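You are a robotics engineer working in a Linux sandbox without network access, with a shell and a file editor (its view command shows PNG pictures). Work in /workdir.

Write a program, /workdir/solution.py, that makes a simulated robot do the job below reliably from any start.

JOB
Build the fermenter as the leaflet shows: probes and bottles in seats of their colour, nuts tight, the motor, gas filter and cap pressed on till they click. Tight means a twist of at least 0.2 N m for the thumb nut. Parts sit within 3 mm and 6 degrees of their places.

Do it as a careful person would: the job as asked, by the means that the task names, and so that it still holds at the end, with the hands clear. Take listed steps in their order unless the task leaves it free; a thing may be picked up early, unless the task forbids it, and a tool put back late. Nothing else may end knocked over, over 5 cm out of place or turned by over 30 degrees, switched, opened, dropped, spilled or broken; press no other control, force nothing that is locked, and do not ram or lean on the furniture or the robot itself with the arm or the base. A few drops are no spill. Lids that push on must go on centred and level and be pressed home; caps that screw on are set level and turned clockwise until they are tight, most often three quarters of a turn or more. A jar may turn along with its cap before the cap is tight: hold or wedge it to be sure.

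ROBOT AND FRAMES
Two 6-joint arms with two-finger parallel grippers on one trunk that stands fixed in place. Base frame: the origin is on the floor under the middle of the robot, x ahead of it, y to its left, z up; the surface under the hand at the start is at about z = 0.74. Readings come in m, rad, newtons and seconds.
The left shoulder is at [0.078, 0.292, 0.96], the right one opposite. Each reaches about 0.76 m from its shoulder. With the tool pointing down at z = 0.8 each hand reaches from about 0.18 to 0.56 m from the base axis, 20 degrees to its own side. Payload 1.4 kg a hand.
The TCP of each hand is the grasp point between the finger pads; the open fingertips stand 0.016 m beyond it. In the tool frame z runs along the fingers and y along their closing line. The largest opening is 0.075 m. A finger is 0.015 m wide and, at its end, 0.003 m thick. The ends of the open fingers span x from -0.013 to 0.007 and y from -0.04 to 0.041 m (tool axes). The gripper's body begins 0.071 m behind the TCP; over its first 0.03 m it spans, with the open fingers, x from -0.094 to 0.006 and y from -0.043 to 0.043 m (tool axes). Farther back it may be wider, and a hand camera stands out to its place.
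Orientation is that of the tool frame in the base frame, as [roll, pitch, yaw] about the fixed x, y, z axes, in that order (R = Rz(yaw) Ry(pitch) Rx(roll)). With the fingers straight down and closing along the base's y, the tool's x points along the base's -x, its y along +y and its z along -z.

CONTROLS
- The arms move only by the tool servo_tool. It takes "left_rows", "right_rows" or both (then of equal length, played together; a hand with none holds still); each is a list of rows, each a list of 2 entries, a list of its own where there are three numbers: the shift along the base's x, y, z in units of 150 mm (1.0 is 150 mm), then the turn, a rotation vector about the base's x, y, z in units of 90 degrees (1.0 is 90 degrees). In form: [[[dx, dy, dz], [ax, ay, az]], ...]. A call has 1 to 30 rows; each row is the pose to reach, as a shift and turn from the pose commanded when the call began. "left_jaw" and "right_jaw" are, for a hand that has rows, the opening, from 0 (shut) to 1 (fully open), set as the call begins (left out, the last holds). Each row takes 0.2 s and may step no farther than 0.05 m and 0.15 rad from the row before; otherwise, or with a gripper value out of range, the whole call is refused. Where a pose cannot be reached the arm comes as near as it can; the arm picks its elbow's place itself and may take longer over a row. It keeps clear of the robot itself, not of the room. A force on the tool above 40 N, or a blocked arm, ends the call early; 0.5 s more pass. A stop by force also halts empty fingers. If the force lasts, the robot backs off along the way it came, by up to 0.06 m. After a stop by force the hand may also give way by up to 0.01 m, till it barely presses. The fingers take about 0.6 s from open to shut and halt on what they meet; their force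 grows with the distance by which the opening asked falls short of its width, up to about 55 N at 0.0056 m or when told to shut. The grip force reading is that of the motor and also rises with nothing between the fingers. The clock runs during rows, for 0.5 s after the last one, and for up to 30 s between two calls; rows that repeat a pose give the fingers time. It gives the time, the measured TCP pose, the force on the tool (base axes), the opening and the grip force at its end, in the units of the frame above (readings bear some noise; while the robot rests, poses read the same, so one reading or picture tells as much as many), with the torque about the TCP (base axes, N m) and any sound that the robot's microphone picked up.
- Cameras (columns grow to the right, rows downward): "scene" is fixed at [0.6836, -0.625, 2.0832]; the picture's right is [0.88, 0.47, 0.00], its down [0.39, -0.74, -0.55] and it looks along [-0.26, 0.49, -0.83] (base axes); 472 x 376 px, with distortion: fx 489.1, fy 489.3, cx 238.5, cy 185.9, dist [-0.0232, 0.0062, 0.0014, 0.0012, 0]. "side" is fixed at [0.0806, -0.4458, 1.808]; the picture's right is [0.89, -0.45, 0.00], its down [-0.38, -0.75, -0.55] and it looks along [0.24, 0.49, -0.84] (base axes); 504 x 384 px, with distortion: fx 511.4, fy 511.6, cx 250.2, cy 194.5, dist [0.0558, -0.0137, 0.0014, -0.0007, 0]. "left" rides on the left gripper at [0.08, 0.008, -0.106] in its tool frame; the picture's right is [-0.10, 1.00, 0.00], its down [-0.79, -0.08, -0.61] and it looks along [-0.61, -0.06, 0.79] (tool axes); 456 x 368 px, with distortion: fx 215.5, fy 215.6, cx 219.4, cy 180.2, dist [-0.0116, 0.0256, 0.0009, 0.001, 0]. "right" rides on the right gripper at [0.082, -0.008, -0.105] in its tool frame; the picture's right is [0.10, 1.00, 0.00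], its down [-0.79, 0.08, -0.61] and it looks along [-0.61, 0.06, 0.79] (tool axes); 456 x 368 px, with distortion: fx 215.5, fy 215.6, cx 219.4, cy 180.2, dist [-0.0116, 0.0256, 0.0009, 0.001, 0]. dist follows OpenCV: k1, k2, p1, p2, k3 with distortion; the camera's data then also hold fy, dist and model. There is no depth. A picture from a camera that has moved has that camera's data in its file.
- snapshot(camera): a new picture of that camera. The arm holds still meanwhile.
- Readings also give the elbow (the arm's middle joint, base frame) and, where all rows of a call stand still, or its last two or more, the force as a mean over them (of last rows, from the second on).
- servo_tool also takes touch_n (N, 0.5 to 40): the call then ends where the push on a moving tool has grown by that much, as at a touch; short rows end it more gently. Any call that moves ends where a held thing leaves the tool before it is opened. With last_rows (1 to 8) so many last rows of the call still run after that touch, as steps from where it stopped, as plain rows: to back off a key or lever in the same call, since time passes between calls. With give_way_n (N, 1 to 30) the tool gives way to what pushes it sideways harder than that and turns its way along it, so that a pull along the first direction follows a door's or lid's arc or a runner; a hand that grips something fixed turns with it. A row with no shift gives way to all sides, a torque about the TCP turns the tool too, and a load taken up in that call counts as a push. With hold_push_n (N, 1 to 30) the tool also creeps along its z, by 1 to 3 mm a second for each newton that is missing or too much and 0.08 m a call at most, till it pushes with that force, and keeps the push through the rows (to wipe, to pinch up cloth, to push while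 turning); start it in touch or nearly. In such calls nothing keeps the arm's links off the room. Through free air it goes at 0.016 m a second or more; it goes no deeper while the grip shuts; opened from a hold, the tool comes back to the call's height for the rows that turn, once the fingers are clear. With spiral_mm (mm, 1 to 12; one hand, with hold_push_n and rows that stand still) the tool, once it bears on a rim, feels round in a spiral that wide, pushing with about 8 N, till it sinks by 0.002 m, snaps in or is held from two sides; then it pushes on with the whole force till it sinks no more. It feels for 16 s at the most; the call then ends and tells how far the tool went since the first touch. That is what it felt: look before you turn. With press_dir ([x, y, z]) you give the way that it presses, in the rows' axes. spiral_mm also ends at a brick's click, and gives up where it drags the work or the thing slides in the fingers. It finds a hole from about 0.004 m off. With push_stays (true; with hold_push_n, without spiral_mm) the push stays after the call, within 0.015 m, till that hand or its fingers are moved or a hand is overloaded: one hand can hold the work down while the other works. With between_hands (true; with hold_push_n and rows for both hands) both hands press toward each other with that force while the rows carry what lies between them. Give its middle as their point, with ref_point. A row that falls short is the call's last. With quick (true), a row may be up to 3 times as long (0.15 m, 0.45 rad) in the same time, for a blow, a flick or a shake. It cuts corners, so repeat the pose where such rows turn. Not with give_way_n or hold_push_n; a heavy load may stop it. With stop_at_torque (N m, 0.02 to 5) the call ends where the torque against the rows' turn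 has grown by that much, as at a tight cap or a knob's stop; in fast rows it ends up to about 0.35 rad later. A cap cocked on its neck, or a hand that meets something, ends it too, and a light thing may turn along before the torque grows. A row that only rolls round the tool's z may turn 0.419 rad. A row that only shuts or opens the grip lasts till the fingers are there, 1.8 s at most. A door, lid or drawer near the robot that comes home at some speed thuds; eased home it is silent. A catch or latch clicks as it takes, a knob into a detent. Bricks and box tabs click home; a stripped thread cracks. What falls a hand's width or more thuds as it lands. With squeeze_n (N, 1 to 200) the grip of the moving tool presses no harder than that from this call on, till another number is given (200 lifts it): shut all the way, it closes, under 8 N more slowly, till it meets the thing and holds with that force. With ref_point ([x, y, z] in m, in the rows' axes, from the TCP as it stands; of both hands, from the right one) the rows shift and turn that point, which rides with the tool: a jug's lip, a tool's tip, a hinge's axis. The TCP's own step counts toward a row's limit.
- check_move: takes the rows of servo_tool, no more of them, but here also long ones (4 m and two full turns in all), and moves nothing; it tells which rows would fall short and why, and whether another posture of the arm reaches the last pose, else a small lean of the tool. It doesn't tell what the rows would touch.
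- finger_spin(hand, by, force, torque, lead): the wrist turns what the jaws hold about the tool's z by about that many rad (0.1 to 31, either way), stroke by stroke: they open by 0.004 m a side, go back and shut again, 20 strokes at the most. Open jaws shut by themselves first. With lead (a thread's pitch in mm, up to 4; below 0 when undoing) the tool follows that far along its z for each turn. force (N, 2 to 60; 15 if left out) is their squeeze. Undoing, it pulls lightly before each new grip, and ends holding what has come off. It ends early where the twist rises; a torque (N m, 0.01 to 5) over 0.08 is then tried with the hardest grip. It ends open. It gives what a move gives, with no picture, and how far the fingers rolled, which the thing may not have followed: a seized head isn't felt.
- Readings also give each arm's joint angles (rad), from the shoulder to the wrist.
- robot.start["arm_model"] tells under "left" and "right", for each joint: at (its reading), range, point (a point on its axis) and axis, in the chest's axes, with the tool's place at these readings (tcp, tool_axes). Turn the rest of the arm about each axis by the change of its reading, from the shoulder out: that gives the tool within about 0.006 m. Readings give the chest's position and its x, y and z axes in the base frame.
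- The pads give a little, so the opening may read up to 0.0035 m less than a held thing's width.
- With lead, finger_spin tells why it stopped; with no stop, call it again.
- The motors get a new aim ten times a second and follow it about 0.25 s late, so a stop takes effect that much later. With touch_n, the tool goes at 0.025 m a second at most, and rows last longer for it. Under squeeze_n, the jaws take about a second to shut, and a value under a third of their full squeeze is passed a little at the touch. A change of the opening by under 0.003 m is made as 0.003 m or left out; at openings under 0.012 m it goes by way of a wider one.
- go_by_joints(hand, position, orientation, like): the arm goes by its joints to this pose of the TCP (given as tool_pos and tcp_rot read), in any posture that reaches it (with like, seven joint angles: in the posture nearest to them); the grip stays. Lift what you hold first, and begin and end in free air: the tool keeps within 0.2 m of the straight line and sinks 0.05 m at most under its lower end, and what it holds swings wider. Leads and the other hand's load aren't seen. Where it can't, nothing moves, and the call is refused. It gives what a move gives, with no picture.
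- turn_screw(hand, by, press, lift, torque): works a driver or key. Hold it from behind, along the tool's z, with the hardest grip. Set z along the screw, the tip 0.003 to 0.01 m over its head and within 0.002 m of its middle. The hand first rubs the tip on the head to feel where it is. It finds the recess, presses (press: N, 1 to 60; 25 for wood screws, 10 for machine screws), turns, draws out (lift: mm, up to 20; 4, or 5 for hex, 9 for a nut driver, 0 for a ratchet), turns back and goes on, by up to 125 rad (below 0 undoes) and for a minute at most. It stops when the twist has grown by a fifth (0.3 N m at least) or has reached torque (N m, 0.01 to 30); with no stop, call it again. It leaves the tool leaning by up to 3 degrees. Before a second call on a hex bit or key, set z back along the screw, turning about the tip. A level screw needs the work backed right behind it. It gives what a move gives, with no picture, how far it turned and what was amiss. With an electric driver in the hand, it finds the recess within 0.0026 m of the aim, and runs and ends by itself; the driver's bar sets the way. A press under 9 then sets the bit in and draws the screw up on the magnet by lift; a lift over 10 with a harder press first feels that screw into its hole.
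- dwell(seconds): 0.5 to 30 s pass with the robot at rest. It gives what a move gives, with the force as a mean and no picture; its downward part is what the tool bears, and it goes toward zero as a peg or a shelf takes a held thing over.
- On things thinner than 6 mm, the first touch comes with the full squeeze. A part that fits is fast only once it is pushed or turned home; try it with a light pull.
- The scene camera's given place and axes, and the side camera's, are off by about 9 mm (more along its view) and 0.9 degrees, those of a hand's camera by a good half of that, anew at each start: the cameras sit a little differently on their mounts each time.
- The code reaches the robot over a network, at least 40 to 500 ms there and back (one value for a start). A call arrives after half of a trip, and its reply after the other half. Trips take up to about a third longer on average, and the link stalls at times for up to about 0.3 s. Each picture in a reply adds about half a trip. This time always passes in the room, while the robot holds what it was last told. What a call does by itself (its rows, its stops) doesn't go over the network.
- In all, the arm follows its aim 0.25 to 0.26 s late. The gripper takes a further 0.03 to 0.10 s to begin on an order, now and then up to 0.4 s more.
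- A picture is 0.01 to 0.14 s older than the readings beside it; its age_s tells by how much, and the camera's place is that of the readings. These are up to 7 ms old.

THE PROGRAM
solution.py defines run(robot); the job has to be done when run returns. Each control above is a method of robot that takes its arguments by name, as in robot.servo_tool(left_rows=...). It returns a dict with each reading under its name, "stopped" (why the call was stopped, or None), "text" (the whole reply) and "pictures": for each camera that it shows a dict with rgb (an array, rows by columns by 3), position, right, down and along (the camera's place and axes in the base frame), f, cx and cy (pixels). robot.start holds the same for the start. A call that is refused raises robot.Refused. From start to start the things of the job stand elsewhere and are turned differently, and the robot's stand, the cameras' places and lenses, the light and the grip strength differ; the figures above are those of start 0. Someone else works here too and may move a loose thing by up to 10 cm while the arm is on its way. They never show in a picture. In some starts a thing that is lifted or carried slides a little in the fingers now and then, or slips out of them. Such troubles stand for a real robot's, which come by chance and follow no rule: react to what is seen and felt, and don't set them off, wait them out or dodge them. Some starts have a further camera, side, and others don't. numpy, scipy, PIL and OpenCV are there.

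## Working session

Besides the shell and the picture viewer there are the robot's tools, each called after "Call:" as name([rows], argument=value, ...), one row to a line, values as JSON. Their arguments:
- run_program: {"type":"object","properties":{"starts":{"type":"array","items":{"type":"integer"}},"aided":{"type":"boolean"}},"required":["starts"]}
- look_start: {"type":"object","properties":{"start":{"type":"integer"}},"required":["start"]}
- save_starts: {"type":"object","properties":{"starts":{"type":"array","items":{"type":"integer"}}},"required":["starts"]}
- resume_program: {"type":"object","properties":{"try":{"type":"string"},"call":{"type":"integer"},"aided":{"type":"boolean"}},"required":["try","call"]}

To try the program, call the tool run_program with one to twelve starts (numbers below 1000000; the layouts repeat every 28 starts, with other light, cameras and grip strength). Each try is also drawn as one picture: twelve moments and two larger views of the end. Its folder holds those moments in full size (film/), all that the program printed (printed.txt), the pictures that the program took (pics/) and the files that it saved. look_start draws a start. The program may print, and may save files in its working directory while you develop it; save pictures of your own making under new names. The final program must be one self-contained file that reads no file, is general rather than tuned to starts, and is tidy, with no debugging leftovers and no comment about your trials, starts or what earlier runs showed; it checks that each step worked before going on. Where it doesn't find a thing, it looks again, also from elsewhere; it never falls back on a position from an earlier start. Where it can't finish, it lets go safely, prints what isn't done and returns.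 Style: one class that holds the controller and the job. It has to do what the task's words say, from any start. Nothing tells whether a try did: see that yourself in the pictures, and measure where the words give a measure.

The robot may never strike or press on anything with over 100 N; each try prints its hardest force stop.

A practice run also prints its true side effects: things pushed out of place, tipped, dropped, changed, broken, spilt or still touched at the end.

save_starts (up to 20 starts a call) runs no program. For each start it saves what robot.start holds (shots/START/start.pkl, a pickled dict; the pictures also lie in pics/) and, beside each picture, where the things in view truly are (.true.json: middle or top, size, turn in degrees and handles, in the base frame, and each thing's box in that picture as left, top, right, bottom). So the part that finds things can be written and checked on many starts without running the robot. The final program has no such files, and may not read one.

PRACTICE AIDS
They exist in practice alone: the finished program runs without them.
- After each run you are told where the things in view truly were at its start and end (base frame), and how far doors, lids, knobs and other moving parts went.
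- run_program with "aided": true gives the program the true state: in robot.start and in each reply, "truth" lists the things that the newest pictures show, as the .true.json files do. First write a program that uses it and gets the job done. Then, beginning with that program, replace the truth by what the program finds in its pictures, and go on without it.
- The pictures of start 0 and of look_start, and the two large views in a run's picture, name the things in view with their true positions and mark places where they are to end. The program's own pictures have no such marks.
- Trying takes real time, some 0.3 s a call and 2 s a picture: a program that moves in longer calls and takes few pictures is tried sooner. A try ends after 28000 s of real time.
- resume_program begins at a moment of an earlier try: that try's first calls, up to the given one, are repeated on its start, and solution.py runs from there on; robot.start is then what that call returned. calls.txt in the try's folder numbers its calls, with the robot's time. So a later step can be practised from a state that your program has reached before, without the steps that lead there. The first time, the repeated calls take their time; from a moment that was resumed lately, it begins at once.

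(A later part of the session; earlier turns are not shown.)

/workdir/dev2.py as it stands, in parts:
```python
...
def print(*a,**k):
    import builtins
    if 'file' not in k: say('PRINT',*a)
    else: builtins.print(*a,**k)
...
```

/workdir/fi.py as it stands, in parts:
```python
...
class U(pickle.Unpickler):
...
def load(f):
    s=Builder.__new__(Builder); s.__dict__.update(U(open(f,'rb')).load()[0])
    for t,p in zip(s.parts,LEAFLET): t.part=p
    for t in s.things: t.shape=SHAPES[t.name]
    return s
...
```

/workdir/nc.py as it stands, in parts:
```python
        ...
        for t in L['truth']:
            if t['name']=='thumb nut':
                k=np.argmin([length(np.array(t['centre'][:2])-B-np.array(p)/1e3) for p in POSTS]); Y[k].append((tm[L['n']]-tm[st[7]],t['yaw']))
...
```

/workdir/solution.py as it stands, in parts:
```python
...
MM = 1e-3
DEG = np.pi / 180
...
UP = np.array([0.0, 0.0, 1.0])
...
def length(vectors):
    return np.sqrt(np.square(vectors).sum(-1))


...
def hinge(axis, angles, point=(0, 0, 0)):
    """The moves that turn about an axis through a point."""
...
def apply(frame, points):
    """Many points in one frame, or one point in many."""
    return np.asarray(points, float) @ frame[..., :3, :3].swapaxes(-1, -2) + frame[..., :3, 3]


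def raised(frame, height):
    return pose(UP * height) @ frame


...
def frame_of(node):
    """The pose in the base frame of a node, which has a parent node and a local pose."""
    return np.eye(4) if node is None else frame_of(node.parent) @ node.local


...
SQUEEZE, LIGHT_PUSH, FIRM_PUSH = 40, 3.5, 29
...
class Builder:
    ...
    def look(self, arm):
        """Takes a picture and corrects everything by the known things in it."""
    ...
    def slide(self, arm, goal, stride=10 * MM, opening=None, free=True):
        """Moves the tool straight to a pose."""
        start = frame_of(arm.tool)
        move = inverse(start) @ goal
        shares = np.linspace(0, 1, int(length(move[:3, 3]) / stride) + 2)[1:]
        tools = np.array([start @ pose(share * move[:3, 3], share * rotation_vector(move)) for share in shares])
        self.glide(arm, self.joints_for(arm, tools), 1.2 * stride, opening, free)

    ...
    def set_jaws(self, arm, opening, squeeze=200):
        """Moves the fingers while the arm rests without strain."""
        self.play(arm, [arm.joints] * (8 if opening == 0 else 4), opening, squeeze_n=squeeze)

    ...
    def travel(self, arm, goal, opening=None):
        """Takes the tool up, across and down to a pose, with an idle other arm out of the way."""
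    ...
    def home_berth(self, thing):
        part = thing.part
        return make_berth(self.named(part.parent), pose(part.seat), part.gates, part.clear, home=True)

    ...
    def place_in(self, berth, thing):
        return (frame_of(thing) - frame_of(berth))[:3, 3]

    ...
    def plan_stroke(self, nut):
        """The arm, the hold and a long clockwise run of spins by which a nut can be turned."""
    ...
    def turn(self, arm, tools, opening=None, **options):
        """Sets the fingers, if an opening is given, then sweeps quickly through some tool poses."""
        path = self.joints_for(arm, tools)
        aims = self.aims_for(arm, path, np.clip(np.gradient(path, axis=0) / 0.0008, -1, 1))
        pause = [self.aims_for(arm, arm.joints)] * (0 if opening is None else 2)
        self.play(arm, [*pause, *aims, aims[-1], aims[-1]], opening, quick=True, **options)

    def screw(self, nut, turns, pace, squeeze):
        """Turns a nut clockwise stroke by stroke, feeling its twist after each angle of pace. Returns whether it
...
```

```bash
cd /workdir && grep -n "def " solution.py | sed -n 60,200p | tr '\n' ';' | cut -c1-6000; echo; sed -n '/def reliefs/,/def ladder/p' solution.py | head -120; sed -n '/def handling_costs/,/def takings/p' solution.py | head -70
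```

```text
733:def lifted(tools, height):;742:def aside_and_above(tool, goal):;748:def finger_shape(opening):;756:def palm_shape(opening):;762:def finger_back(z):;767:def hand_points(opening, camera):;782:def sleeve(start, end, radius):;788:def scatter(frames, points):;793:def crowding(reliefs, spots, shares=1.0):;810:def bottle_shape(paint):;863:def resting(shape, slope):;869:def step(name, parent, seat, gates, pinch, width, wall=0, tilts=(-20, 50), weight=0.2, lies=(), hangs=0,;896:def probe_step(name, paint, collar, pinch, slope, width=17.6, **others):;933:def grips(part, upright, waist=None):;952:def waists(shape):;961:def make_berth(parent, local, gates=(), clear=0.0, home=False, watched=False):;971:def require(condition, complaint):;976:def cheapest(choices):;984:    def __init__(self, robot):;1003:    def add_node(self, parent, spread, **fields):;1010:    def add_thing(self, name, part=None):;1015:    def add_arm(self, name, start):;1029:    def attach(self, node, parent, local, spread):;1035:    def unsettle(self):;1041:    def rates(self, node):;1049:    def bending(self, arm, joints):;1053:    def pose_links(self, arm):;1059:    def tools_at(self, arm, joints):;1063:    def joints_for(self, arm, tools):;1067:    def read(self, reply):;1085:    def scene(self, view, without=None):;1091:    def spread_in_view(self, arm, node, frame):;1096:    def correct(self, rates, spread, fit):;1107:    def observe(self, arm, view, thing):;1128:    def still_picture(self, arm):;1137:    def look(self, arm):;1151:    def play(self, arm, aims, opening=None, **options):;1174:    def fall_in_step(self, arm):;1185:    def aims_for(self, arm, joints, ways=0.0, push=0.0):;1195:    def glide(self, arm, path, stride, opening=None, free=True):;1206:    def slide(self, arm, goal, stride=10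 * MM, opening=None, free=True):;1214:    def steer(self, arm, miss, tolerance, joints=WRIST[:2]):;1228:    def set_jaws(self, arm, opening, squeeze=200):;1232:    def bystanders(self, arm):;1242:    def reliefs(self, without=None, fitted=(), extras=()):;1252:    def hazard(self, arm, joints, opening, reliefs, passing=False):;1269:    def awkwardness(self, arm, tools, opening, reliefs, passing=False):;1282:    def travel(self, arm, goal, opening=None):;1292:    def park(self, arm):;1298:    def ladder(self, arm, tool, opening, reliefs):;1318:    def check_reach(self, arm, goal, tolerance):;1322:    def cross(self, arm, goal, opening=None):;1342:    def best_view(self, arm, spots, wanted, earlier=(), low=0.98):;1357:    def inspect(self, thing, unlike=None, point=None):;1376:    def keep(self, view, sought=None):;1381:    def observe_fingers(self, arm, view):;1390:    def calibrate(self, arm):;1411:    def weigh(self, thing, parent, frame, spread):;1430:    def candidates(self, thing):;1450:    def tumbles(self, thing, frame):;1461:    def first_sighting(self, thing):;1470:    def stray_sighting(self, thing, extent):;1498:    def locate(self, thing, enough=0.42, extent=0.12):;1514:    def locate_all(self, enough):;1520:    def survey(self, sought, middle, extent, sharpness, limit):;1545:    def search(self, thing):;1567:    def named(self, name):;1570:    def home_berth(self, thing):;1574:    def final_frame(self, thing):;1578:    def rack_berths(self, thing):;1585:    def table_berths(self, thing, reliefs, attitude=np.eye(4)):;1602:    def handling_costs(self, arm, frames, holds, rise, opening, reliefs):;1613:    def berthing_costs(self, arm, thing, berth, holds, reliefs, width=None):;1624:    def rise_from_rest(self, thing):;1633:    def takings(self, thing, frame, rise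, reliefs, waist=None, cramped=False):;1650:    def takings_from_rest(self, thing, reliefs, waist=None):;1659:    def best_move(self, thing, takings, berth, reliefs, *further):;1669:    def plan(self, thing):;1682:    def plan_detour(self, thing, takings, reliefs, best):;1709:    def plan_ahead(self, thing):;1724:    def plan_fishing(self, nut):;1746:    def take(self, thing, move):;1749:        def goal(lift=0.0):;1778:    def descend(self, arm, goal, tolerance):;1780:        def excess():;1793:    def lift(self, arm, rest, rise):;1810:    def height_over(self, thing, tool):;1813:    def is_gripped(self, arm, thing):;1816:    def check_hold(self, arm):;1835:    def look_across(self, arm, point):;1843:    def put(self, arm, berth):;1856:    def spin_costs(self, arm, berth):;1863:    def bring(self, arm, berth):;1870:    def thread(self, arm, berth, finish):;1877:    def tool_over(self, berth, thing, lift):;1880:    def place_in(self, berth, thing):;1883:    def enter(self, arm, berth, height, entry, attempt, way=1):;1891:        def miss(tool):;1897:        def gap():;1917:    def dip(self, arm, spot, depth):;1923:    def lower(self, arm, berth, lift):;1935:    def seat(self, arm, berth):;1950:    def press(self, arm, force):;1961:    def let_go(self, arm, berth):;1979:    def stow(self, arm):;1997:    def fish(self, nut):;2020:    def plan_stroke(self, nut):;2035:    def turn(self, arm, tools, opening=None, **options):;2042:    def screw(self, nut, turns, pace, squeeze):;2050:        def tools(start, end):;2075:    def run_down(self, nut):;2084:    def tighten(self, nuts):;2091:    def lose(self, thing):;2095:    def recover(self, thing, afresh):;2111:    def withdraw(self, arm, thing=None):;2117:    def persist(self, thing, action):;2130:    def carry(self, thing, move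):;2135:    def set_aside(self, thing):;2145:    def sits_home(self, thing):;2151:    def check_seat(self, thing):;2161:    def centre(self, cage):;2186:    def bring_home(self, thing):;2203:    def fit(self, thing):;2217:    def prepare(self):;2228:    def assemble(self):;2236:    def retire(self):;2251:    def build(self):;2262:def run(robot):;

def reliefs_of(tops):
    """Height maps of top views, widened by each of the margins."""
    relief = np.full(MAP_SIZE, TABLE_Z, np.float32)
    for cells, heights, _ in tops:
        np.maximum.at(relief, tuple(cells.T), heights.astype(np.float32))
    layers = [relief]
    for radius in np.rint(np.diff(MARGINS) / CELL).astype(int):
        brush = np.hypot(*np.mgrid[-radius:radius + 1, -radius:radius + 1]) < radius + 0.3
        layers.append(cv2.dilate(layers[-1], brush.astype(np.uint8)))
    return cv2.merge(layers)


def visibility(cameras, spots, relief):
    """How well each spot shows, past the hand and over a relief, from each pose of a hand camera."""
    sights = cameras[:, None, :3, 3] - spots
    x, y, z = np.moveaxis(-sights @ cameras[:, :3, :3], -1, 0)
    shown = (abs(x) < 0.92 * z) & (y < -0.2 * z) & (y > -0.76 * z)
    which, spot = np.nonzero(shown)
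    slopes = sights[which, spot] / sights[which, spot, 2:]
    for height in (0.02, 0.04, 0.06, 0.08, 0.095, 0.105, 0.13, 0.17):
        points = spots[spot] + height * slopes
        shown[which, spot] &= heights_at(relief, points) < points[:, 2]
    return shown * np.clip((0.62 - length(sights)) / 0.22, 0, 1)


# ---------------------------------------------------------------- the hand

FULL_OPENING = 75 * MM
PINCH = np.array([-2.5, 0, 4]) * MM
CROWDING_COST = np.array([0, 0.3, 1, 3, 8, 20, 500])
WOBBLE = doubt(0.5, 2)
RUNG = 30 * MM
RUNGS = np.array([pose(UP * RUNG)] + [pose((*polar(10 * MM, angle), RUNG)) for angle in range(0, 360, 60)])
DETOUR_COST = 7
CALLS_IN_STEP = 12
ATTEMPTS = 8
SPINS = np.arange(0, 360, 15) * DEG
ASIDES = np.array([polar(0.55 * np.sqrt(k), 137.5 * k) for k in (0, 0, 1, 0, *range(11))]) * MM
CROSS_CHECKED = 3, 9
TRUNK_MIDDLE, TRUNK_GUARD = (0, 0, 0.828), (0.169, 0.456, 0.036)
TRUNK_VEIL = make_shape(blocks=[(box(-85, 167, -454, 454, 55, 121), "void")])
FLOOR_VEIL = make_shape(blocks=[(box(-400, -210, -1000, 1000, -1, 0), "unknown")])
CAMERA_BODY = np.array([(x, y, z) for x, y, z in np.mgrid[-14:15:7, -14:15:7, -28:1:7].reshape(3, -1).T
                        if y == -14 or z == 0 or abs(x) == y == 14]) * MM
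SIGHT_LINE = np.linspace((70, 0, -88), (18, 0, -8), 9) * MM


def pointing(heading, tilt):
    """The attitude of a tool that leans from straight down toward a heading, its camera behind."""
    return hinge(UP, heading) @ hinge((0, 1, 0), np.pi - np.asarray(tilt))


def lifted(tools, height):
    """Tool poses higher up, in the plane of the fingers; close to the trunk, which overhangs the table, also
    farther out."""
    tools = raised(tools, height)
    tools[..., :2, 3] -= height * tools[..., 2:3, 1] * tools[..., :2, 1]
    tools[..., 0, 3] += np.clip(0.195 - tools[..., 0, 3], 0, 0.6 * height)
    return tools


def aside_and_above(tool, goal):
    """How far the fingers are beside their way down to a goal (x, y), and how far above it."""
    excess = apply(tool - goal, PINCH)[2]
    return np.r_[apply(tool - lifted(goal, max(excess, 0)), PINCH)[:2], excess]


def finger_shape(opening):
    tip = [(6, 0, 14.7), (6, 2.5, 14.7), (-3.3, 0, 16), (-3.3, 2, 16)]
    middle = [(6, 0, -12), (6, 7.3, -12), (-11.2, 0, 9.9), (-11.2, 2.5, 9.9)]
    root = [(6, 0, -50.6), (6, 23.4, -50.6), (-58.8, 0, -60), (-58.8, 22, -60), (6, 0, -60), (6, 23, -60)]
    return make_shape(blocks=[(np.add(corners, (0, opening / MM / 2, 0)) * (1, side, 1), "robot")
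                              for corners in (tip + middle, middle + root) for side in (-1, 1)])


def palm_shape(opening):
    inner, outer = opening / MM / 2 - 1, opening / MM / 2 + 25
    return make_shape(blocks=[(box(-94, 7, -48, 48, -100, -52), "void"), (box(-30, 7, inner, outer, -62, -44), "void"),
                              (box(-30, 7, -outer, -inner, -62, -44), "void")])


def finger_back(z):
    """Where the back of a finger is, in mm along the tool's x, at so many mm along its z."""
    return np.interp(z, (-44, -38, -25, -12, 0, 10, 16), (-94, -68, -43, -29, -18, -11, -3))


def hand_points(opening, camera):
    """Points on the fingers, palm, wrist and camera, each with the share of a margin that it
    should keep above what lies under it."""
    points = []
    for z in (16, 13, 10, 5, 0, -6, -12, -18, -25, -31, -38, -44, -56):
        back, thickness = finger_back(z), np.interp(z, (-50, -12, 16), (23.5, 7.3, 2.3))
        xs = np.linspace(back, 6 if z < 16 else 2, int((6 - back) / 9) + 2)
        points += [(x, side * (opening / MM / 2 + y), z) for x in xs for y in (0, thickness) for side in (-1, 1)]
    points += itertools.product((-94, -60, -27, 6), (-46, -23, 0, 23, 46), (-54, -85))
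    points += [(*np.add(polar(40, a), (-44, 0)), z) for a in range(0, 360, 45) for z in range(-120, -281, -32)]
    points += [(x, camera[1, 3] / MM * x / 80, -114) for x in range(10, 75, 8)]
    points = np.vstack([np.array(points) * MM, apply(camera, CAMERA_BODY)])
    return points, np.clip((5 * MM - points[:, 2]) / (50 * MM), 0, 1)


def sleeve(start, end, radius):
    """Points around a straight link."""
    around = hinge(unit(end - start), np.arange(8) * 45 * DEG)[:, :3, :3] @ unit(np.cross(end - start, UP)) * radius
    return np.vstack([spot + around for spot in np.linspace(start, end, int(length(end - start) / 0.03) + 2)])


def scatter(frames, points):
    """Many points in each of many frames."""
    return points @ frames[:, :3, :3].swapaxes(1, 2) + frames[:, None, :3, 3]


def crowding(reliefs, spots, shares=1.0):
    """For each set of spots, the cost of the narrowest margin around the things that it breaks."""
    broken = spots[..., 2:] < heights_at(reliefs, spots) + np.outer(shares, MARGINS).astype(np.float32)
    return CROWDING_COST[broken.any(1).sum(1)]


# ---------------------------------------------------------------- the parts (mm, degrees, newtons)

    def handling_costs(self, arm, frames, holds, rise, opening, reliefs):
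        """The cost of holding a part at a pose and above it, for each hold and each of some poses."""
        tools = (frames @ holds[:, None]).reshape(-1, 4, 4)
        costs = np.where((tools[:, 2, 2] < 0.05) & (abs(tools[:, 2, 1]) < 0.45), 0, np.inf)
        for lift in (rise, 0, rise / 2):
            left = np.flatnonzero(np.isfinite(costs))
            if len(left):
                here = self.awkwardness(arm, lifted(tools[left], lift), opening, reliefs)
                costs[left] = np.maximum(costs[left], here)
        return costs.reshape(len(holds), len(frames))

    def berthing_costs(self, arm, thing, berth, holds, reliefs, width=None):
        part = thing.part
        spins, drop = SPINS[:1] if berth.home and part.keyed else SPINS, part.drop * berth.home
        frames, opening = raised(frame_of(berth), drop) @ hinge(UP, spins), (width or part.width) + part.release
        costs = self.handling_costs(arm, frames, holds, berth.rise - drop, opening, reliefs)
        if berth.watched:
            cameras = (raised(frames, berth.gates[0][1]) @ holds[:, None] @ arm.mount).reshape(-1, 4, 4)
            sights = np.linspace(cameras, raised(frame_of(berth), berth.gates[0][1]), 20, axis=1)[:, :-4, :3, 3]
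            costs += np.minimum(crowding(reliefs, sights), 25).reshape(costs.shape)
        return costs

    def rise_from_rest(self, thing):
        """How far a thing has to be lifted to come clear of where it rests."""
        if thing.parent is self.rack:
            return thing.part.hangs + 12 * MM
        home = self.home_berth(thing)
        if home.parent.known and length(self.place_in(home, thing)[:2]) < 10 * MM:
            return home.rise
        return 30 * MM

    def takings(self, thing, frame, rise, reliefs, waist=None, cramped=False):
```

```bash
cd /workdir && cat > rt.py <<'E'
from fi import *
import glob
for d in sorted(glob.glob('runs/039_*'))[:12]:
    out=d[5:]
    for k in (7,18):
        try: s=load(f'{d}/state{k}.pkl')
        except Exception as e: out+=f' ERR {e}'; continue
        out+=f' | s{k}'
        for nut in s.parts[4:7]:
            try:
                m=s.plan_stroke(nut); n=round(m.sweep/DEG/15)
                out+=f' {m.arm.name[0]} c{m.cost-60/n:.1f} sw{m.sweep/DEG:.0f} mid{m.middle/DEG:.0f} t{np.arccos(-m.hold[2,2])/DEG:.0f};'
            except RuntimeError as e: out+=' none;'
    print(out,flush=True)
E
timeout 400 python rt.py; sed -n 1252,1340p solution.py
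```

```text
039_start1023 | s7 r c1.5 sw165 mid398 t10; r c1.1 sw180 mid405 t5; r c1.1 sw180 mid390 t5; | s18 r c5.3 sw90 mid360 t5; r c3.6 sw135 mid97 t5; r c5.0 sw180 mid405 t30;
039_start1025 | s7 l c1.7 sw135 mid337 t20; l c1.1 sw180 mid345 t5; l c1.1 sw180 mid330 t5; | s18 l c6.7 sw30 mid360 t15; l c5.9 sw165 mid322 t30; l c4.6 sw150 mid285 t5;
039_start1026 | s7 l c1.1 sw180 mid330 t5; l c1.1 sw180 mid345 t5; l c1.1 sw180 mid315 t5; | s18 l c6.8 sw120 mid360 t5; l c5.6 sw135 mid337 t30; l c2.6 sw135 mid278 t5;
039_start1027 | s7 r c1.2 sw165 mid398 t10; r c1.1 sw180 mid405 t5; r c1.1 sw180 mid390 t5; | s18 r c4.7 sw90 mid360 t5; r c3.6 sw135 mid97 t5; r c3.8 sw150 mid420 t35;
039_start1028 | s7 l c1.1 sw180 mid345 t5; l c1.1 sw180 mid345 t5; l c1.1 sw180 mid330 t5; | s18 l c4.8 sw90 mid360 t5; l c6.3 sw165 mid322 t30; l c4.1 sw150 mid285 t0;
039_start1029 | s7 l c3.7 sw120 mid330 t30; l c2.1 sw180 mid315 t5; r c1.1 sw180 mid405 t5; | s18 l c24.5 sw30 mid360 t20; l c5.9 sw165 mid322 t30; r c3.5 sw135 mid412 t35;
039_start1030 | s7 l c1.1 sw180 mid330 t5; l c1.1 sw180 mid330 t5; l c1.1 sw180 mid300 t5; | s18 l c4.5 sw90 mid360 t5; l c4.6 sw120 mid315 t35; l c2.9 sw150 mid285 t0;
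039_start1031 | s7 l c2.1 sw180 mid330 t10; l c1.1 sw180 mid345 t5; l c1.1 sw180 mid330 t5; | s18 l c4.5 sw60 mid360 t10; l c6.1 sw165 mid322 t30; r c2.8 sw135 mid412 t30;
039_start1032 | s7 l c3.8 sw120 mid330 t30; l c2.1 sw180 mid315 t5; r c1.1 sw180 mid390 t5; | s18 l c23.3 sw15 mid352 t20; l c5.9 sw165 mid322 t30; r c3.7 sw135 mid412 t35;
039_start1033 | s7 l c2.2 sw135 mid322 t20; l c1.1 sw180 mid315 t5; l c1.6 sw180 mid300 t5; | s18 l c7.0 sw45 mid352 t10; l c4.5 sw135 mid308 t35; r c3.6 sw135 mid412 t35;
039_start1034 | s7 l c1.1 sw180 mid330 t5; l c1.1 sw180 mid360 t5; l c1.1 sw180 mid330 t5; | s18 l c5.4 sw90 mid360 t5; l c4.9 sw120 mid315 t35; l c4.1 sw150 mid285 t0;
039_start1035 | s7 l c1.1 sw180 mid345 t5; l c1.1 sw180 mid360 t5; l c1.1 sw180 mid330 t5; | s18 l c4.5 sw90 mid360 t5; l c5.9 sw150 mid330 t30; l c2.6 sw150 mid285 t5;
    def hazard(self, arm, joints, opening, reliefs, passing=False):
        """The cost of how near the arm comes to things, at each of some joint angles."""
        points, shares = hand_points(opening, arm.mount)
        tools, moves = self.tools_at(arm, joints), link_moves(arm.chain, joints)
        cost = crowding(reliefs, scatter(tools, points), 1.0 if passing else shares)
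        links = [scatter(arm.stand.local @ move, link) for move, link in zip(moves[ELBOW:], arm.sleeves)]
        cost += crowding(reliefs, np.hstack(links))
        near = np.flatnonzero(tools[:, 0, 3] < 0.33)
        as_read = scatter(moves[-1][near] @ arm.chain.tool, points)
        room = (abs(as_read - TRUNK_MIDDLE) - TRUNK_GUARD).max(2).min(1)
        cost[near] += np.where(room < 0, CROWDING_COST[-1], np.interp(room, (0, 15 * MM), (6, 0)))
        if not passing:
            cost += np.minimum(crowding(reliefs, scatter(tools, SIGHT_LINE)) / 10, 2.5)
        elif arm.held:
            cost += crowding(reliefs, scatter(tools @ arm.held.local, arm.held.shape.skin))
        return cost

    def awkwardness(self, arm, tools, opening, reliefs, passing=False):
        """The cost of tool poses, for the joints and for what stands near; infinite where one won't do."""
        joints = self.joints_for(arm, tools)
        room = joint_room(arm.chain, joints)
        cost = np.where(room > 0.04, 5 * np.clip(1 - room / 0.25, 0, 1) ** 2, np.inf)
        cost += 4 * (joints[:, 4] - np.pi / 2) ** 2
        for snag in self.snags:
            cost += 20 * (abs((tools - snag) * (1, 1, 1, 10)).max((1, 2)) < 0.15)
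        for batch in np.array_split(np.flatnonzero(room > 0.04), len(tools) // 300 + 1):
            if len(batch):
                cost[batch] += self.hazard(arm, joints[batch], opening, reliefs, passing)
        return np.where(cost < CROWDING_COST[-1], cost, np.inf)

    def travel(self, arm, goal, opening=None):
        """Takes the tool up, across and down to a pose, with an idle other arm out of the way."""
        for other in self.arms:
            if other is not arm and not other.held:
                self.park(other)
        self.cross(arm, goal, opening)
        if length((frame_of(arm.tool) - goal)[:3, 3]) > 30 * MM:
            self.cross(arm, goal, opening)
        require(length((frame_of(arm.tool) - goal)[:3, 3]) < 40 * MM, "the arm fell short")

    def park(self, arm):
        if not arm.parked:
            side = np.sign(arm.chain.points[0, 1])
            self.cross(arm, pose((0.22, 0.56 * side, 1.04)) @ pointing(side, 0.3))
            arm.parked = True

    def ladder(self, arm, tool, opening, reliefs):
        """Joint angles that lift the tool in steps, with the hazard up to each. The steps go aside from what
        stands close, and lean the tool outward where reach runs short."""
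        rungs, hazards = [self.joints_for(arm, tool)], [0]
        while tool[2, 3] < 1.2:
            foot = apply(tool @ arm.held.local, (0, 0, 0)) if arm.held else tool[:3, 3]
            across = unit(np.cross(UP, foot - arm.chain.points[0]))
            tools = RUNGS[:, None] @ hinge(across, -np.arange(0, 20, 2) * DEG, foot) @ tool
            within = joint_room(arm.chain, self.joints_for(arm, tools)) > 0.04
            ways = np.flatnonzero(within.any(1))
            if not len(ways):
                break
            tools = tools[ways, within.argmax(1)[ways]]
            joints = self.joints_for(arm, tools)
            costs = self.hazard(arm, joints, opening, reliefs, True) + np.where(ways, 0.5, 0.02)
            tool = tools[costs.argmin()]
            rungs.append(joints[costs.argmin()])
            hazards.append(hazards[-1] + costs.min())
        return np.array(rungs), hazards

    def check_reach(self, arm, goal, tolerance):
        nearest = self.tools_at(arm, np.clip(self.joints_for(arm, goal), arm.chain.low, arm.chain.high))
        require(length((nearest - goal)[:3, 3]) < tolerance, "it is out of reach")

    def cross(self, arm, goal, opening=None):
        if arm.calls_in_step is None or arm.calls_in_step >= CALLS_IN_STEP:
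            self.fall_in_step(arm)
        self.check_reach(arm, goal, 25 * MM)
        arm.breakaway = np.full((2, 6), 0.009 + 0.001 * (arm.held.part.weight if arm.held else 0))
        start, reliefs, width = frame_of(arm.tool), self.reliefs(extras=self.bystanders(arm)), opening or arm.opening
        (up, climb), (down, descent) = self.ladder(arm, start, width, reliefs), self.ladder(arm, goal, width, reliefs)
        routes = {}
        for height in np.arange(min(start[2, 3], goal[2, 3]), 1.25, RUNG):
            i, j = (int(np.clip(round((height - tool[2, 3]) / RUNG), 0, len(rungs) - 1))
                    for tool, rungs in ((start, up), (goal, down)))
            hazard = self.hazard(arm, even_rows(arm.chain, [up[i], down[j]], 12 * MM), width, reliefs, True)
            routes[i, j] = climb[i] + 5 * hazard.sum() + descent[j]
            if not hazard.any():
                break
        i, j = min(routes, key=routes.get)
        self.glide(arm, [*up[1:i + 1], *down[j::-1]], 35 * MM, opening)

    # ------------------------------------------------------------ finding things
```

```bash
cd /workdir && for r in 1033 1026; do echo == $r; awk '/screw 4 \(3/{f=1} /STEP 7/{f=0} f' runs/039_start$r/log.txt | grep -E "screw|turned|SCREWED" | sed -E 's/.*(screw [0-9].*|SCREWED \w+).*/\1/; s/.*turned (\w+).* q6 ([-0-9.]+).*op ([0-9.]+).*M (\[.*\]) (.*)/ \1 q\2 \4 \5/' | tr '\n' ';' | cut -c1-2500; echo; done
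```

```text
== 1033
screw 4 (3, 0.45, 40); 0 q0.627 [-0.19, -0.12, 0.07] 38.3; None q0.174 [-0.08, -0.03, 0.07] 38.9; None q-0.267 [0.03, 0.14, 0.1] 38.3; None q-0.722 [0.04, 0.17, 0.1] 39.0; None q-1.322 [0.11, 0.26, 0.06] 38.4; 0 q0.621 [-0.14, -0.07, 0.06] 39.4; None q0.173 [-0.05, -0.06, 0.07] 39.0; None q-0.267 [-0.14, -0.07, 0.06] 39.4; None q-0.718 [0.04, 0.17, 0.03] 38.9; None q-1.319 [0.15, 0.25, 0.11] 38.7; 0 q0.642 [-0.04, -0.02, 0.28] 39.2; None q0.467 [0.09, 0.02, 0.37] 39.3; None q0.297 [0.09, 0.01, 0.53] 39.8;SCREWED True;screw 5 (3, 0.45, 40); 0 q0.822 [0.14, 0.08, 0.11] 38.7; None q0.398 [0.18, -0.02, 0.15] 38.4; None q-0.018 [0.11, 0.05, 0.21] 37.0; None q-0.181 [0.04, -0.05, 0.24] 35.2; None q-0.346 [0.04, -0.06, 0.24] 35.0; None q-0.507 [0.03, -0.04, 0.39] 35.0; None q-0.670 [0.04, -0.04, 0.38] 34.8; None q-0.832 [-0.08, -0.16, 0.46] 35.5;SCREWED True;screw 6 (3, 0.45, 40); 0 q0.846 [0.1, 0.01, 0.07] 39.4; None q0.423 [0.23, -0.06, 0.16] 39.2; None q0.010 [0.11, -0.17, 0.27] 39.2; None q-0.165 [0.13, -0.2, 0.2] 39.2; None q-0.334 [0.04, -0.28, 0.21] 39.6; None q-0.498 [-0.05, -0.28, 0.24] 39.3; None q-0.669 [0.02, -0.19, 0.23] 39.4; None q-0.831 [-0.01, -0.3, 0.33] 40.0; None q-1.000 [-0.07, -0.34, 0.4] 39.4; None q-1.170 [-0.14, -0.25, 0.47] 39.5;SCREWED True;screw 4 (3, 0.18, 40); 0 q0.907 [-0.02, -0.02, 0.18] 36.1; None q0.739 [0.05, 0.01, 0.44] 37.6;SCREWED True;screw 5 (3, 0.18, 40); 0 q1.087 [0.07, 0.03, 0.25] 37.5; None q0.919 [0.12, 0.02, 0.31] 37.2; None q0.763 [0.09, 0.05, 0.46] 37.9;SCREWED True;screw 6 (3, 0.18, 40); 0 q1.117 [0.26, -0.01, 0.17] 39.1; None q0.946 [0.04, -0.13, 0.26] 39.4; None q0.786 [0.07, 0.06, 0.35] 39.6; None q0.596 [0.09, -0.05, 0.23] 37.6; None q0.469 [0.11, -0.04, 0.55] 38.3;SCREWED True;

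== 1026
screw 4 (3, 0.45, 40); 0 q0.832 [0.26, 0.17, 0.07] 36.2; None q0.403 [0.17, 0.08, 0.05] 36.9; None q-0.018 [0.12, -0.06, 0.05] 36.8; None q-0.437 [0.08, -0.23, 0.04] 37.2; None q-0.859 [0.0, -0.23, 0.06] 36.6; None q-1.291 [-0.01, -0.28, 0.08] 36.2; None q-1.715 [0.06, 0.04, 0.33] 36.6; 0 q1.126 [0.18, 0.2, 0.43] 35.7;SCREWED True;screw 5 (3, 0.45, 40); 0 q0.898 [0.17, 0.21, 0.03] 36.4; None q0.476 [0.19, 0.12, 0.05] 36.1; None q0.074 [0.1, -0.03, 0.07] 36.3; None q-0.328 [0.22, -0.1, 0.09] 36.1; None q-0.740 [0.15, -0.13, 0.12] 35.8; None q-1.161 [0.08, -0.2, 0.14] 35.0; None q-1.587 [0.01, -0.16, 0.28] 34.9; 0 q1.172 [0.17, 0.17, 0.28] 36.4; None q1.007 [0.17, 0.2, 0.31] 36.0; None q0.844 [0.14, 0.11, 0.4] 36.4; None q0.684 [0.11, 0.07, 0.51] 36.4;SCREWED True;screw 6 (3, 0.45, 40); 0 q0.881 [0.29, 0.14, 0.07] 36.8; None q0.464 [0.3, -0.01, 0.15] 36.8; None q0.062 [0.17, -0.11, 0.23] 36.6; None q-0.106 [0.12, -0.18, 0.19] 36.9; None q-0.271 [0.04, -0.22, 0.21] 36.9; None q-0.431 [0.06, -0.26, 0.26] 35.9; None q-0.593 [0.06, -0.19, 0.33] 36.3; None q-0.755 [0.11, -0.21, 0.41] 37.5;SCREWED True;screw 4 (3, 0.18, 40); 0 q1.134 [0.07, 0.05, 0.54] 36.9;SCREWED True;screw 5 (3, 0.18, 40); 0 q1.174 [0.08, 0.06, 0.22] 35.6; None q1.005 [0.02, 0.16, 0.33] 35.2; None q0.849 [0.08, 0.02, 0.46] 35.4;SCREWED True;screw 6 (3, 0.18, 40); 0 q1.163 [0.13, 0.02, 0.38] 36.7; None q0.972 [0.14, 0.1, 0.22] 35.6; None q0.826 [0.14, 0.06, 0.41] 34.1;SCREWED True;
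```

```bash
cd /workdir && sed -n '/def plan_stroke/,/def run_down/p' runs/039_start1033/solution.py; grep -n "def resumed\|^STOP\|^DROPS\|def after\|resume.txt" runs/039_start1033/solution.py; python - <<'E'
from fi import *
print(U(open('runs/039_start1033/state18.pkl','rb')).load()[1:])
E
tail -3 runs/039_start1033/calls.txt; grep -n "STEP 18" -B2 -A2 runs/039_start1033/log.txt | cut -c1-200; grep -c REFUSED runs/039_start1033/log.txt; grep SCREWED runs/039_start1033/log.txt | tail -3 | cut -c1-200
```

```text
    def plan_stroke(self, nut):
        """The arm, the hold and a long clockwise run of spins by which a nut can be turned."""
        holds, drawbacks = grips(nut.part, True)
        reliefs, strokes, counts = self.reliefs(nut), [], np.arange(1, 13)
        for arm in self.arms:
            for hold, drawback, costs in zip(holds, drawbacks,
                                             self.berthing_costs(arm, nut, self.home_berth(nut), holds, reliefs)):
                for first, spin in enumerate(SPINS):
                    cost = np.maximum.accumulate(np.roll(costs, -first))[counts] + drawback / 2 + 60 / counts
                    sweep = SPINS[counts[cost.argmin()]]
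                    strokes.append(Record(cost=cost.min() + arm.parked, arm=arm, hold=hold, middle=spin + sweep / 2,
                                          sweep=sweep))
        require(cheapest(strokes), "no arm can turn it")
        return cheapest(strokes)

    def turn(self, arm, tools, opening=None, **options):
        """Sets the fingers, if an opening is given, then sweeps quickly through some tool poses."""
        path = self.joints_for(arm, tools)
        aims = self.aims_for(arm, path, np.clip(np.gradient(path, axis=0) / 0.0008, -1, 1))
        pause = [self.aims_for(arm, arm.joints)] * (0 if opening is None else 2)
        self.play(arm, [*pause, *aims, aims[-1], aims[-1]], opening, quick=True, **options)

    def screw(self, nut, turns, pace, squeeze):
        """Turns a nut clockwise stroke by stroke, feeling its twist after each angle of pace. Returns whether it
        became tight: the twist, of which the wrist's friction makes up to 0.1 N m, is high or stays fairly high."""
        stroke, berth = self.plan_stroke(nut), self.home_berth(nut)
        arm, opening = stroke.arm, nut.part.width + 12 * MM
        strokes = int(np.ceil(2 * np.pi * turns / stroke.sweep))
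        first, last = stroke.middle + np.pi * turns / strokes * np.array([1, -1])

        def tools(start, end):
            spins = np.linspace(start, end, int(abs(end - start) / 0.36) + 2)
            return raised(frame_of(berth), self.place_in(berth, nut)[2]) @ hinge(UP, spins) @ stroke.hold

        self.travel(arm, raised(tools(first, last)[0], 30 * MM), opening)
        self.look(arm)
        self.slide(arm, tools(first, last)[0], 7 * MM)
        spin, twists, tight = first, [0], False
        while strokes and not tight:
            if spin == last:
                self.turn(arm, tools(last, first), opening, squeeze_n=200)
                spin = first
            end = spin - pace if spin - last > 1.4 * pace else last
            self.turn(arm, tools(spin, end), 0 if spin == first else None, squeeze_n=squeeze)
            nut.local = raised(nut.local, THREAD_PITCH * (end - spin) / (2 * np.pi))
            twists.append(arm.moment[2])
            tight = twists[-1] > TIGHT_TWIST or sum(twist > SLIPPING_TWIST for twist in twists[-8:]) > 5
            spin, strokes = end, strokes - (end == last)
            pace = 0.18 if twists[-1] > 0.16 and pace < 1 else pace
        self.set_jaws(arm, opening)
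        self.slide(arm, raised(frame_of(arm.tool), 30 * MM), free=False)
        self.covariance[nut.slot, nut.slot] += doubt((0.3, 0.3, 2), 5)
        self.look(arm)
        return tight

    def run_down(self, nut):
2306:            s=Builder.__new__(Builder); d,D.calls,D.pics=pickle.load(open(open('/workdir/resume.txt').read().strip(),'rb')); s.__dict__.update(d); s.robot=Spy(robot)
2391:def resumed(s): s.assemble()
2403:STOP=19; TMAX=3800
2404:DROPS={}
2405:def after(s): pass
(794, 143)
819 1685.2 s servo_tool
820 1686.0 s go_by_joints
821 1690.9 s servo_tool
780-[794 p143 1641s c136] look r base:0.70/267/0.6 rack:0.80/82/0.8 cage:0.17/33/0.1 ring:0.82/25/0.3 head:0.74/89/0.1 nut:0.53/52/0.1 stirre:0.26/27/0.1 yellow:0.67/38/0.1 black :0.54/29/0.0 blue p:0
781-[794 p143 1641s c136]  LET GO alkali bottle True in berth [ 0.   0.6 -0.6] axis [0.  3.8] TRUE [  55.3 -110.3   53. ] z [15. 91.] tilt 0 yaw 19.0 est [  55.3 -109.3   51.7]
782:[794 p143 1641s c136] ==== STEP 18 vial
783-[794 p143 1641s c137] plan vial right cost 2.3 [ 305.9 -312.5  806.3] tilt 15 hd -15 0.037500000000000006 home
784-[796 p143 1649s c137]  cross r [ 305.9 -312.5  844.3] tilt 15 hd -15 err [ 0.2  1.4 -3.1]
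0
[431 p76 1006s c97] SCREWED True [-0.5 -0.1 -7.2] TRUE [ 78.3  -0.3 143. ] z [134. 153.] tilt 0 yaw -86.0 est [ 77.5   0.  143.7] | head TRUE [ 13.3  -0.3 139. ] z [124. 154.] tilt 0 yaw -90.0 est [ -
[440 p78 1021s c98] SCREWED True [-0.3  0.2 -7.1] TRUE [-26.7  72.7 143. ] z [134. 153.] tilt 0 yaw 66.0 est [-27.   73.5 143.8] | head TRUE [ 13.3  -0.3 139. ] z [124. 154.] tilt 0 yaw -90.0 est [ -0
[452 p80 1040s c99] SCREWED True [-0.1  0.2 -6.9] TRUE [-26.7 -73.3 143. ] z [134. 153.] tilt 0 yaw -117.0 est [-27. -73. 144.] | head TRUE [ 13.3  -0.3 139. ] z [124. 154.] tilt 0 yaw -90.0 est [ -0.
```

```bash
cd /workdir && cp solution.py old/solution_final047.py && echo /workdir/runs/039_start1033/state18.pkl > resume.txt && cp runs/039_start1033/solution.py solution.py && cat >> solution.py <<'E'

def yaw_of(s,nut):
    T=[t for t in (D.last.get('truth') or []) if t['name']=='thumb nut']
    c=apply(frame_of(nut),(0,0,nut.shape.height/2)); T=[t for t in T if length(c-t['centre'])<.02]
    return T[0]['yaw'] if T else None
def feel(s,nut):
    stroke,berth=s.plan_stroke(nut),s.home_berth(nut); arm,opening=stroke.arm,nut.part.width+12*MM
    first=stroke.middle+min(stroke.sweep/2,.5)
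    def tools(a,b): return raised(frame_of(berth),s.place_in(berth,nut)[2])@hinge(UP,np.linspace(a,b,int(abs(a-b)/.36)+2))@stroke.hold
    say('FEEL',s.parts.index(nut),arm.name,stroke.cost,stroke.sweep/DEG,np.arccos(-stroke.hold[2,2])/DEG)
    s.travel(arm,raised(tools(first,first)[0],30*MM),opening); s.look(arm); y0=yaw_of(s,nut)
    s.slide(arm,tools(first,first)[0],7*MM)
    for k in range(8):
        s.turn(arm,tools(first-.05*k,first-.05*(k+1))); say('FREE',k,round(float(arm.moment[2]),2))
    s.turn(arm,tools(first-.4,first),opening,squeeze_n=200)
    for k in range(14):
        s.turn(arm,tools(first-.05*k,first-.05*(k+1)),0 if k==0 else None,squeeze_n=SQUEEZE)
        s.robot.snapshot(camera=arm.name); y=yaw_of(s,nut)
        say('GRIP',k,round(float(arm.moment[2]),2),'yaw',y0,y)
        if arm.moment[2]>.5 or (None not in (y,y0) and (y0-y+180)%360-180>=4): break
    s.set_jaws(arm,opening); s.slide(arm,raised(frame_of(arm.tool),30*MM),free=False); s.look(arm)
def after(s):
    for i in (6,5,4): feel(s,s.parts[i])
    for i in (4,5,6): s.screw(s.parts[i],0.5,0.18,SQUEEZE)
E
python -c "import solution"
```

```text
(no output)
```

Call:
resume_program(try="039_start1033", call=794, aided=true)

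```text
start 1033: the program ran to its end; ended at 1850 s after 136 calls; force stops 0; side effects: none; picture: runs/050_start1033/film.png
truly, at the start (base frame, m): culture vessel middle [0.482, 0.286, 0.792], turned -22.0 degrees; baffle cage middle [0.534, 0.495, 0.784], turned 90.0 degrees; sealing ring middle [0.268, 0.277, 0.748], turned -89.0 degrees; fermenter head middle [0.293, 0.442, 0.755], turned -176.0 degrees; stirrer middle [0.405, -0.22, 0.812], turned -100.0 degrees; blue acidity probe middle [0.481, -0.288, 0.83], turned -90.0 degrees; yellow temperature probe middle [0.481, -0.198, 0.83], turned -90.0 degrees; black sampling tube middle [0.481, -0.378, 0.823], turned -90.0 degrees; green gas tube middle [0.481, -0.243, 0.827], turned -90.0 degrees; red condenser middle [0.481, -0.333, 0.886], turned -90.0 degrees; acid bottle middle [0.582, -0.31, 0.778], turned -30.0 degrees; alkali bottle middle [0.574, -0.418, 0.778], turned -11.0 degrees; inoculum vial middle [0.304, -0.314, 0.772], turned 94.0 degrees; thumb nut middle [0.252, 0.018, 0.749], turned 0.0 degrees; thumb nut middle [0.381, -0.279, 0.749], turned -4.0 degrees; thumb nut middle [0.327, -0.254, 0.749], turned 120.0 degrees
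truly, at the end (base frame, m): culture vessel middle [0.38, 0.05, 0.807], turned -83.0 degrees; baffle cage middle [0.38, 0.051, 0.804], turned 29.0 degrees; sealing ring middle [0.38, 0.05, 0.856], turned -105.0 degrees; fermenter head middle [0.394, 0.051, 0.879], turned -90.0 degrees; stirrer middle [0.38, 0.05, 0.854], turned -69.0 degrees; blue acidity probe middle [0.352, 0.071, 0.856], turned -90.0 degrees; yellow temperature probe middle [0.351, 0.029, 0.856], turned -59.0 degrees; black sampling tube middle [0.392, 0.016, 0.849], turned -45.0 degrees; green gas tube middle [0.392, 0.084, 0.853], turned -44.0 degrees; red condenser middle [0.417, 0.051, 0.912], turned 0.0 degrees; acid bottle middle [0.435, 0.16, 0.793], turned -150.0 degrees; alkali bottle middle [0.436, -0.06, 0.793], turned 19.0 degrees; inoculum vial middle [0.315, -0.063, 0.787], turned 34.0 degrees; thumb nut middle [0.354, -0.023, 0.883], turned -117.0 degrees; thumb nut middle [0.459, 0.05, 0.883], turned -84.0 degrees; thumb nut middle [0.354, 0.123, 0.883], turned 64.0 degrees
```

```bash
cd /workdir && cp old/solution_final047.py solution.py; grep -E "FEEL|FREE|GRIP|EXC|SCREWED|screw |turned 0|turned None" runs/050_start1033/log.txt | grep -v "turned" | sed -E 's/^\[[^]]*\] //' | cut -c1-130 | tr '\n' ';' | sed 's/FEEL/\nFEEL/g; s/screw /\nscrew /g'; echo; awk '/screw 4/{f=1} f' runs/050_start1033/log.txt | grep -E "screw|turned|slide err|cross" | cut -c1-200
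```

```text
FEEL 6 right 10.221744780140947 135.0 35.00000000000003;FREE 0 0.07;FREE 1 0.04;FREE 2 0.03;FREE 3 0.03;FREE 4 0.07;FREE 5 0.0;FREE 6 0.07;FREE 7 0.04;GRIP 0 0.18 yaw -107.0 -109.0;GRIP 1 0.18 yaw -107.0 -113.0;
FEEL 5 left 11.112525808417 135.0 35.00000000000003;FREE 0 0.05;FREE 1 0.02;FREE 2 0.06;FREE 3 0.02;FREE 4 0.03;FREE 5 0.03;FREE 6 0.06;FREE 7 0.03;GRIP 0 0.26 yaw 72.0 72.0;GRIP 1 0.22 yaw 72.0 71.0;GRIP 2 0.31 yaw 72.0 71.0;GRIP 3 0.32 yaw 72.0 69.0;GRIP 4 0.35 yaw 72.0 68.0;
FEEL 4 left 26.115597881722188 45.0 9.999999999999975;FREE 0 0.04;FREE 1 0.03;FREE 2 0.04;FREE 3 0.03;FREE 4 0.04;FREE 5 0.05;FREE 6 0.05;FREE 7 0.04;GRIP 0 0.46 yaw -83.0 -83.0;GRIP 1 0.43 yaw -83.0 -83.0;GRIP 2 0.47 yaw -83.0 -83.0;GRIP 3 0.38 yaw -83.0 -83.0;GRIP 4 0.32 yaw -83.0 -83.0;GRIP 5 0.26 yaw -83.0 -83.0;GRIP 6 0.16 yaw -83.0 -84.0;GRIP 7 0.21 yaw -83.0 -84.0;GRIP 8 0.29 yaw -83.0 -84.0;GRIP 9 0.41 yaw -83.0 -84.0;GRIP 10 0.56 yaw -83.0 -84.0;
screw 4 (0.5, 0.18, 40);SCREWED True [ 0.5  0.1 -8.9] TRUE [ 78.3  -0.3 143. ] z [134. 153.] tilt 0 yaw -85.0 est [ 78.7  -0.2 142. ] | head TRUE [ 13.3  ;
screw 5 (0.5, 0.18, 40);SCREWED True [-0.3  0.  -7.5] TRUE [-26.7  72.7 143. ] z [134. 153.] tilt 0 yaw 63.0 est [-26.8  73.3 143.4] | head TRUE [ 13.3   ;
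screw 6 (0.5, 0.18, 40);SCREWED True [-0.2  0.5 -7.3] TRUE [-26.7 -73.3 143. ] z [134. 153.] tilt 0 yaw -117.0 est [-26.8 -72.9 143.6] | head TRUE [ 13.3 ;
[907 p172 1807s c9] screw 4 (0.5, 0.18, 40)
[909 p172 1814s c10]  cross l [458.7  51.7 924.2] tilt 10 hd 15 err [ 0.3 -0.3  2.2]
[911 p173 1816s c10]  slide err [ 1.5  0.6 -0.1] op 39.4 F [ 2.7 -1.4 -0.3] M [0.0, 0.02, 0.01]
[912 p173 1818s c10]  turned 0 [0.7 0.2 0.2] q6 0.650 [  7.6 -28.8  11.1 -18.9 -11.5 -55.7] op 26.9 F [ 3.  -2.4  0.2] M [0.12, 0.13, 0.45] 40.0
[914 p173 1822s c10]  slide err [ 0.8 -1.   2.5] op 38.9 F [-2.6  0.6 -1.3] M [0.0, 0.0, 0.01]
[915 p174 1822s c11] screw 5 (0.5, 0.18, 40)
[916 p174 1826s c11]  cross l [353.  126.4 923.9] tilt 35 hd -8 err [-2.6 -0.  -2.5]
[918 p175 1829s c12]  slide err [ 0.3  0.4 -0.8] op 38.9 F [ 0.3 -0.5 -0.4] M [-0.01, 0.02, 0.04]
[919 p175 1831s c12]  turned 0 [-0.2  0.5 -0.5] q6 0.256 [ -1.7 -16.7   7.9 -15.  -21.1 -49.7] op 26.5 F [ 1.1 -2.1  0.1] M [-0.02, 0.04, 0.47] 40.1
[921 p175 1835s c12]  slide err [ 1.3 -1.2  1.6] op 38.5 F [ 0.3 -0.6  0.6] M [-0.01, 0.04, 0.04]
[922 p176 1835s c12] screw 6 (0.5, 0.18, 40)
[923 p176 1840s c13]  cross l [354.5 -19.  925.2] tilt 10 hd -30 err [ 2.4 -0.5 -0.3]
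[925 p177 1843s c13]  slide err [-0.  -2.6 -0.5] op 38.5 F [ 0.7 -0.7  0.7] M [-0.02, -0.01, 0.02]
[926 p177 1845s c13]  turned 0 [ 0.3 -2.8 -0.8] q6 0.126 [  2.6  10.  -10.2 -19.1 -11.1 -35. ] op 26.4 F [-3.3  1.7 -0.3] M [0.16, -0.07, 0.22] 37.9
[927 p177 1846s c14]  turned None [ 0.6 -4.1 -0.6] q6 -0.005 [  5.3  10.2  -9.7  -7.1 -15.3 -78.5] op 26.5 F [-2.   0.7  0.1] M [0.11, -0.08, 0.68] 38.5
[929 p177 1850s c14]  slide err [ 1.   0.2 -1.7] op 38.5 F [-1.3  1.1 -1.3] M [-0.04, -0.03, -0.02]
```

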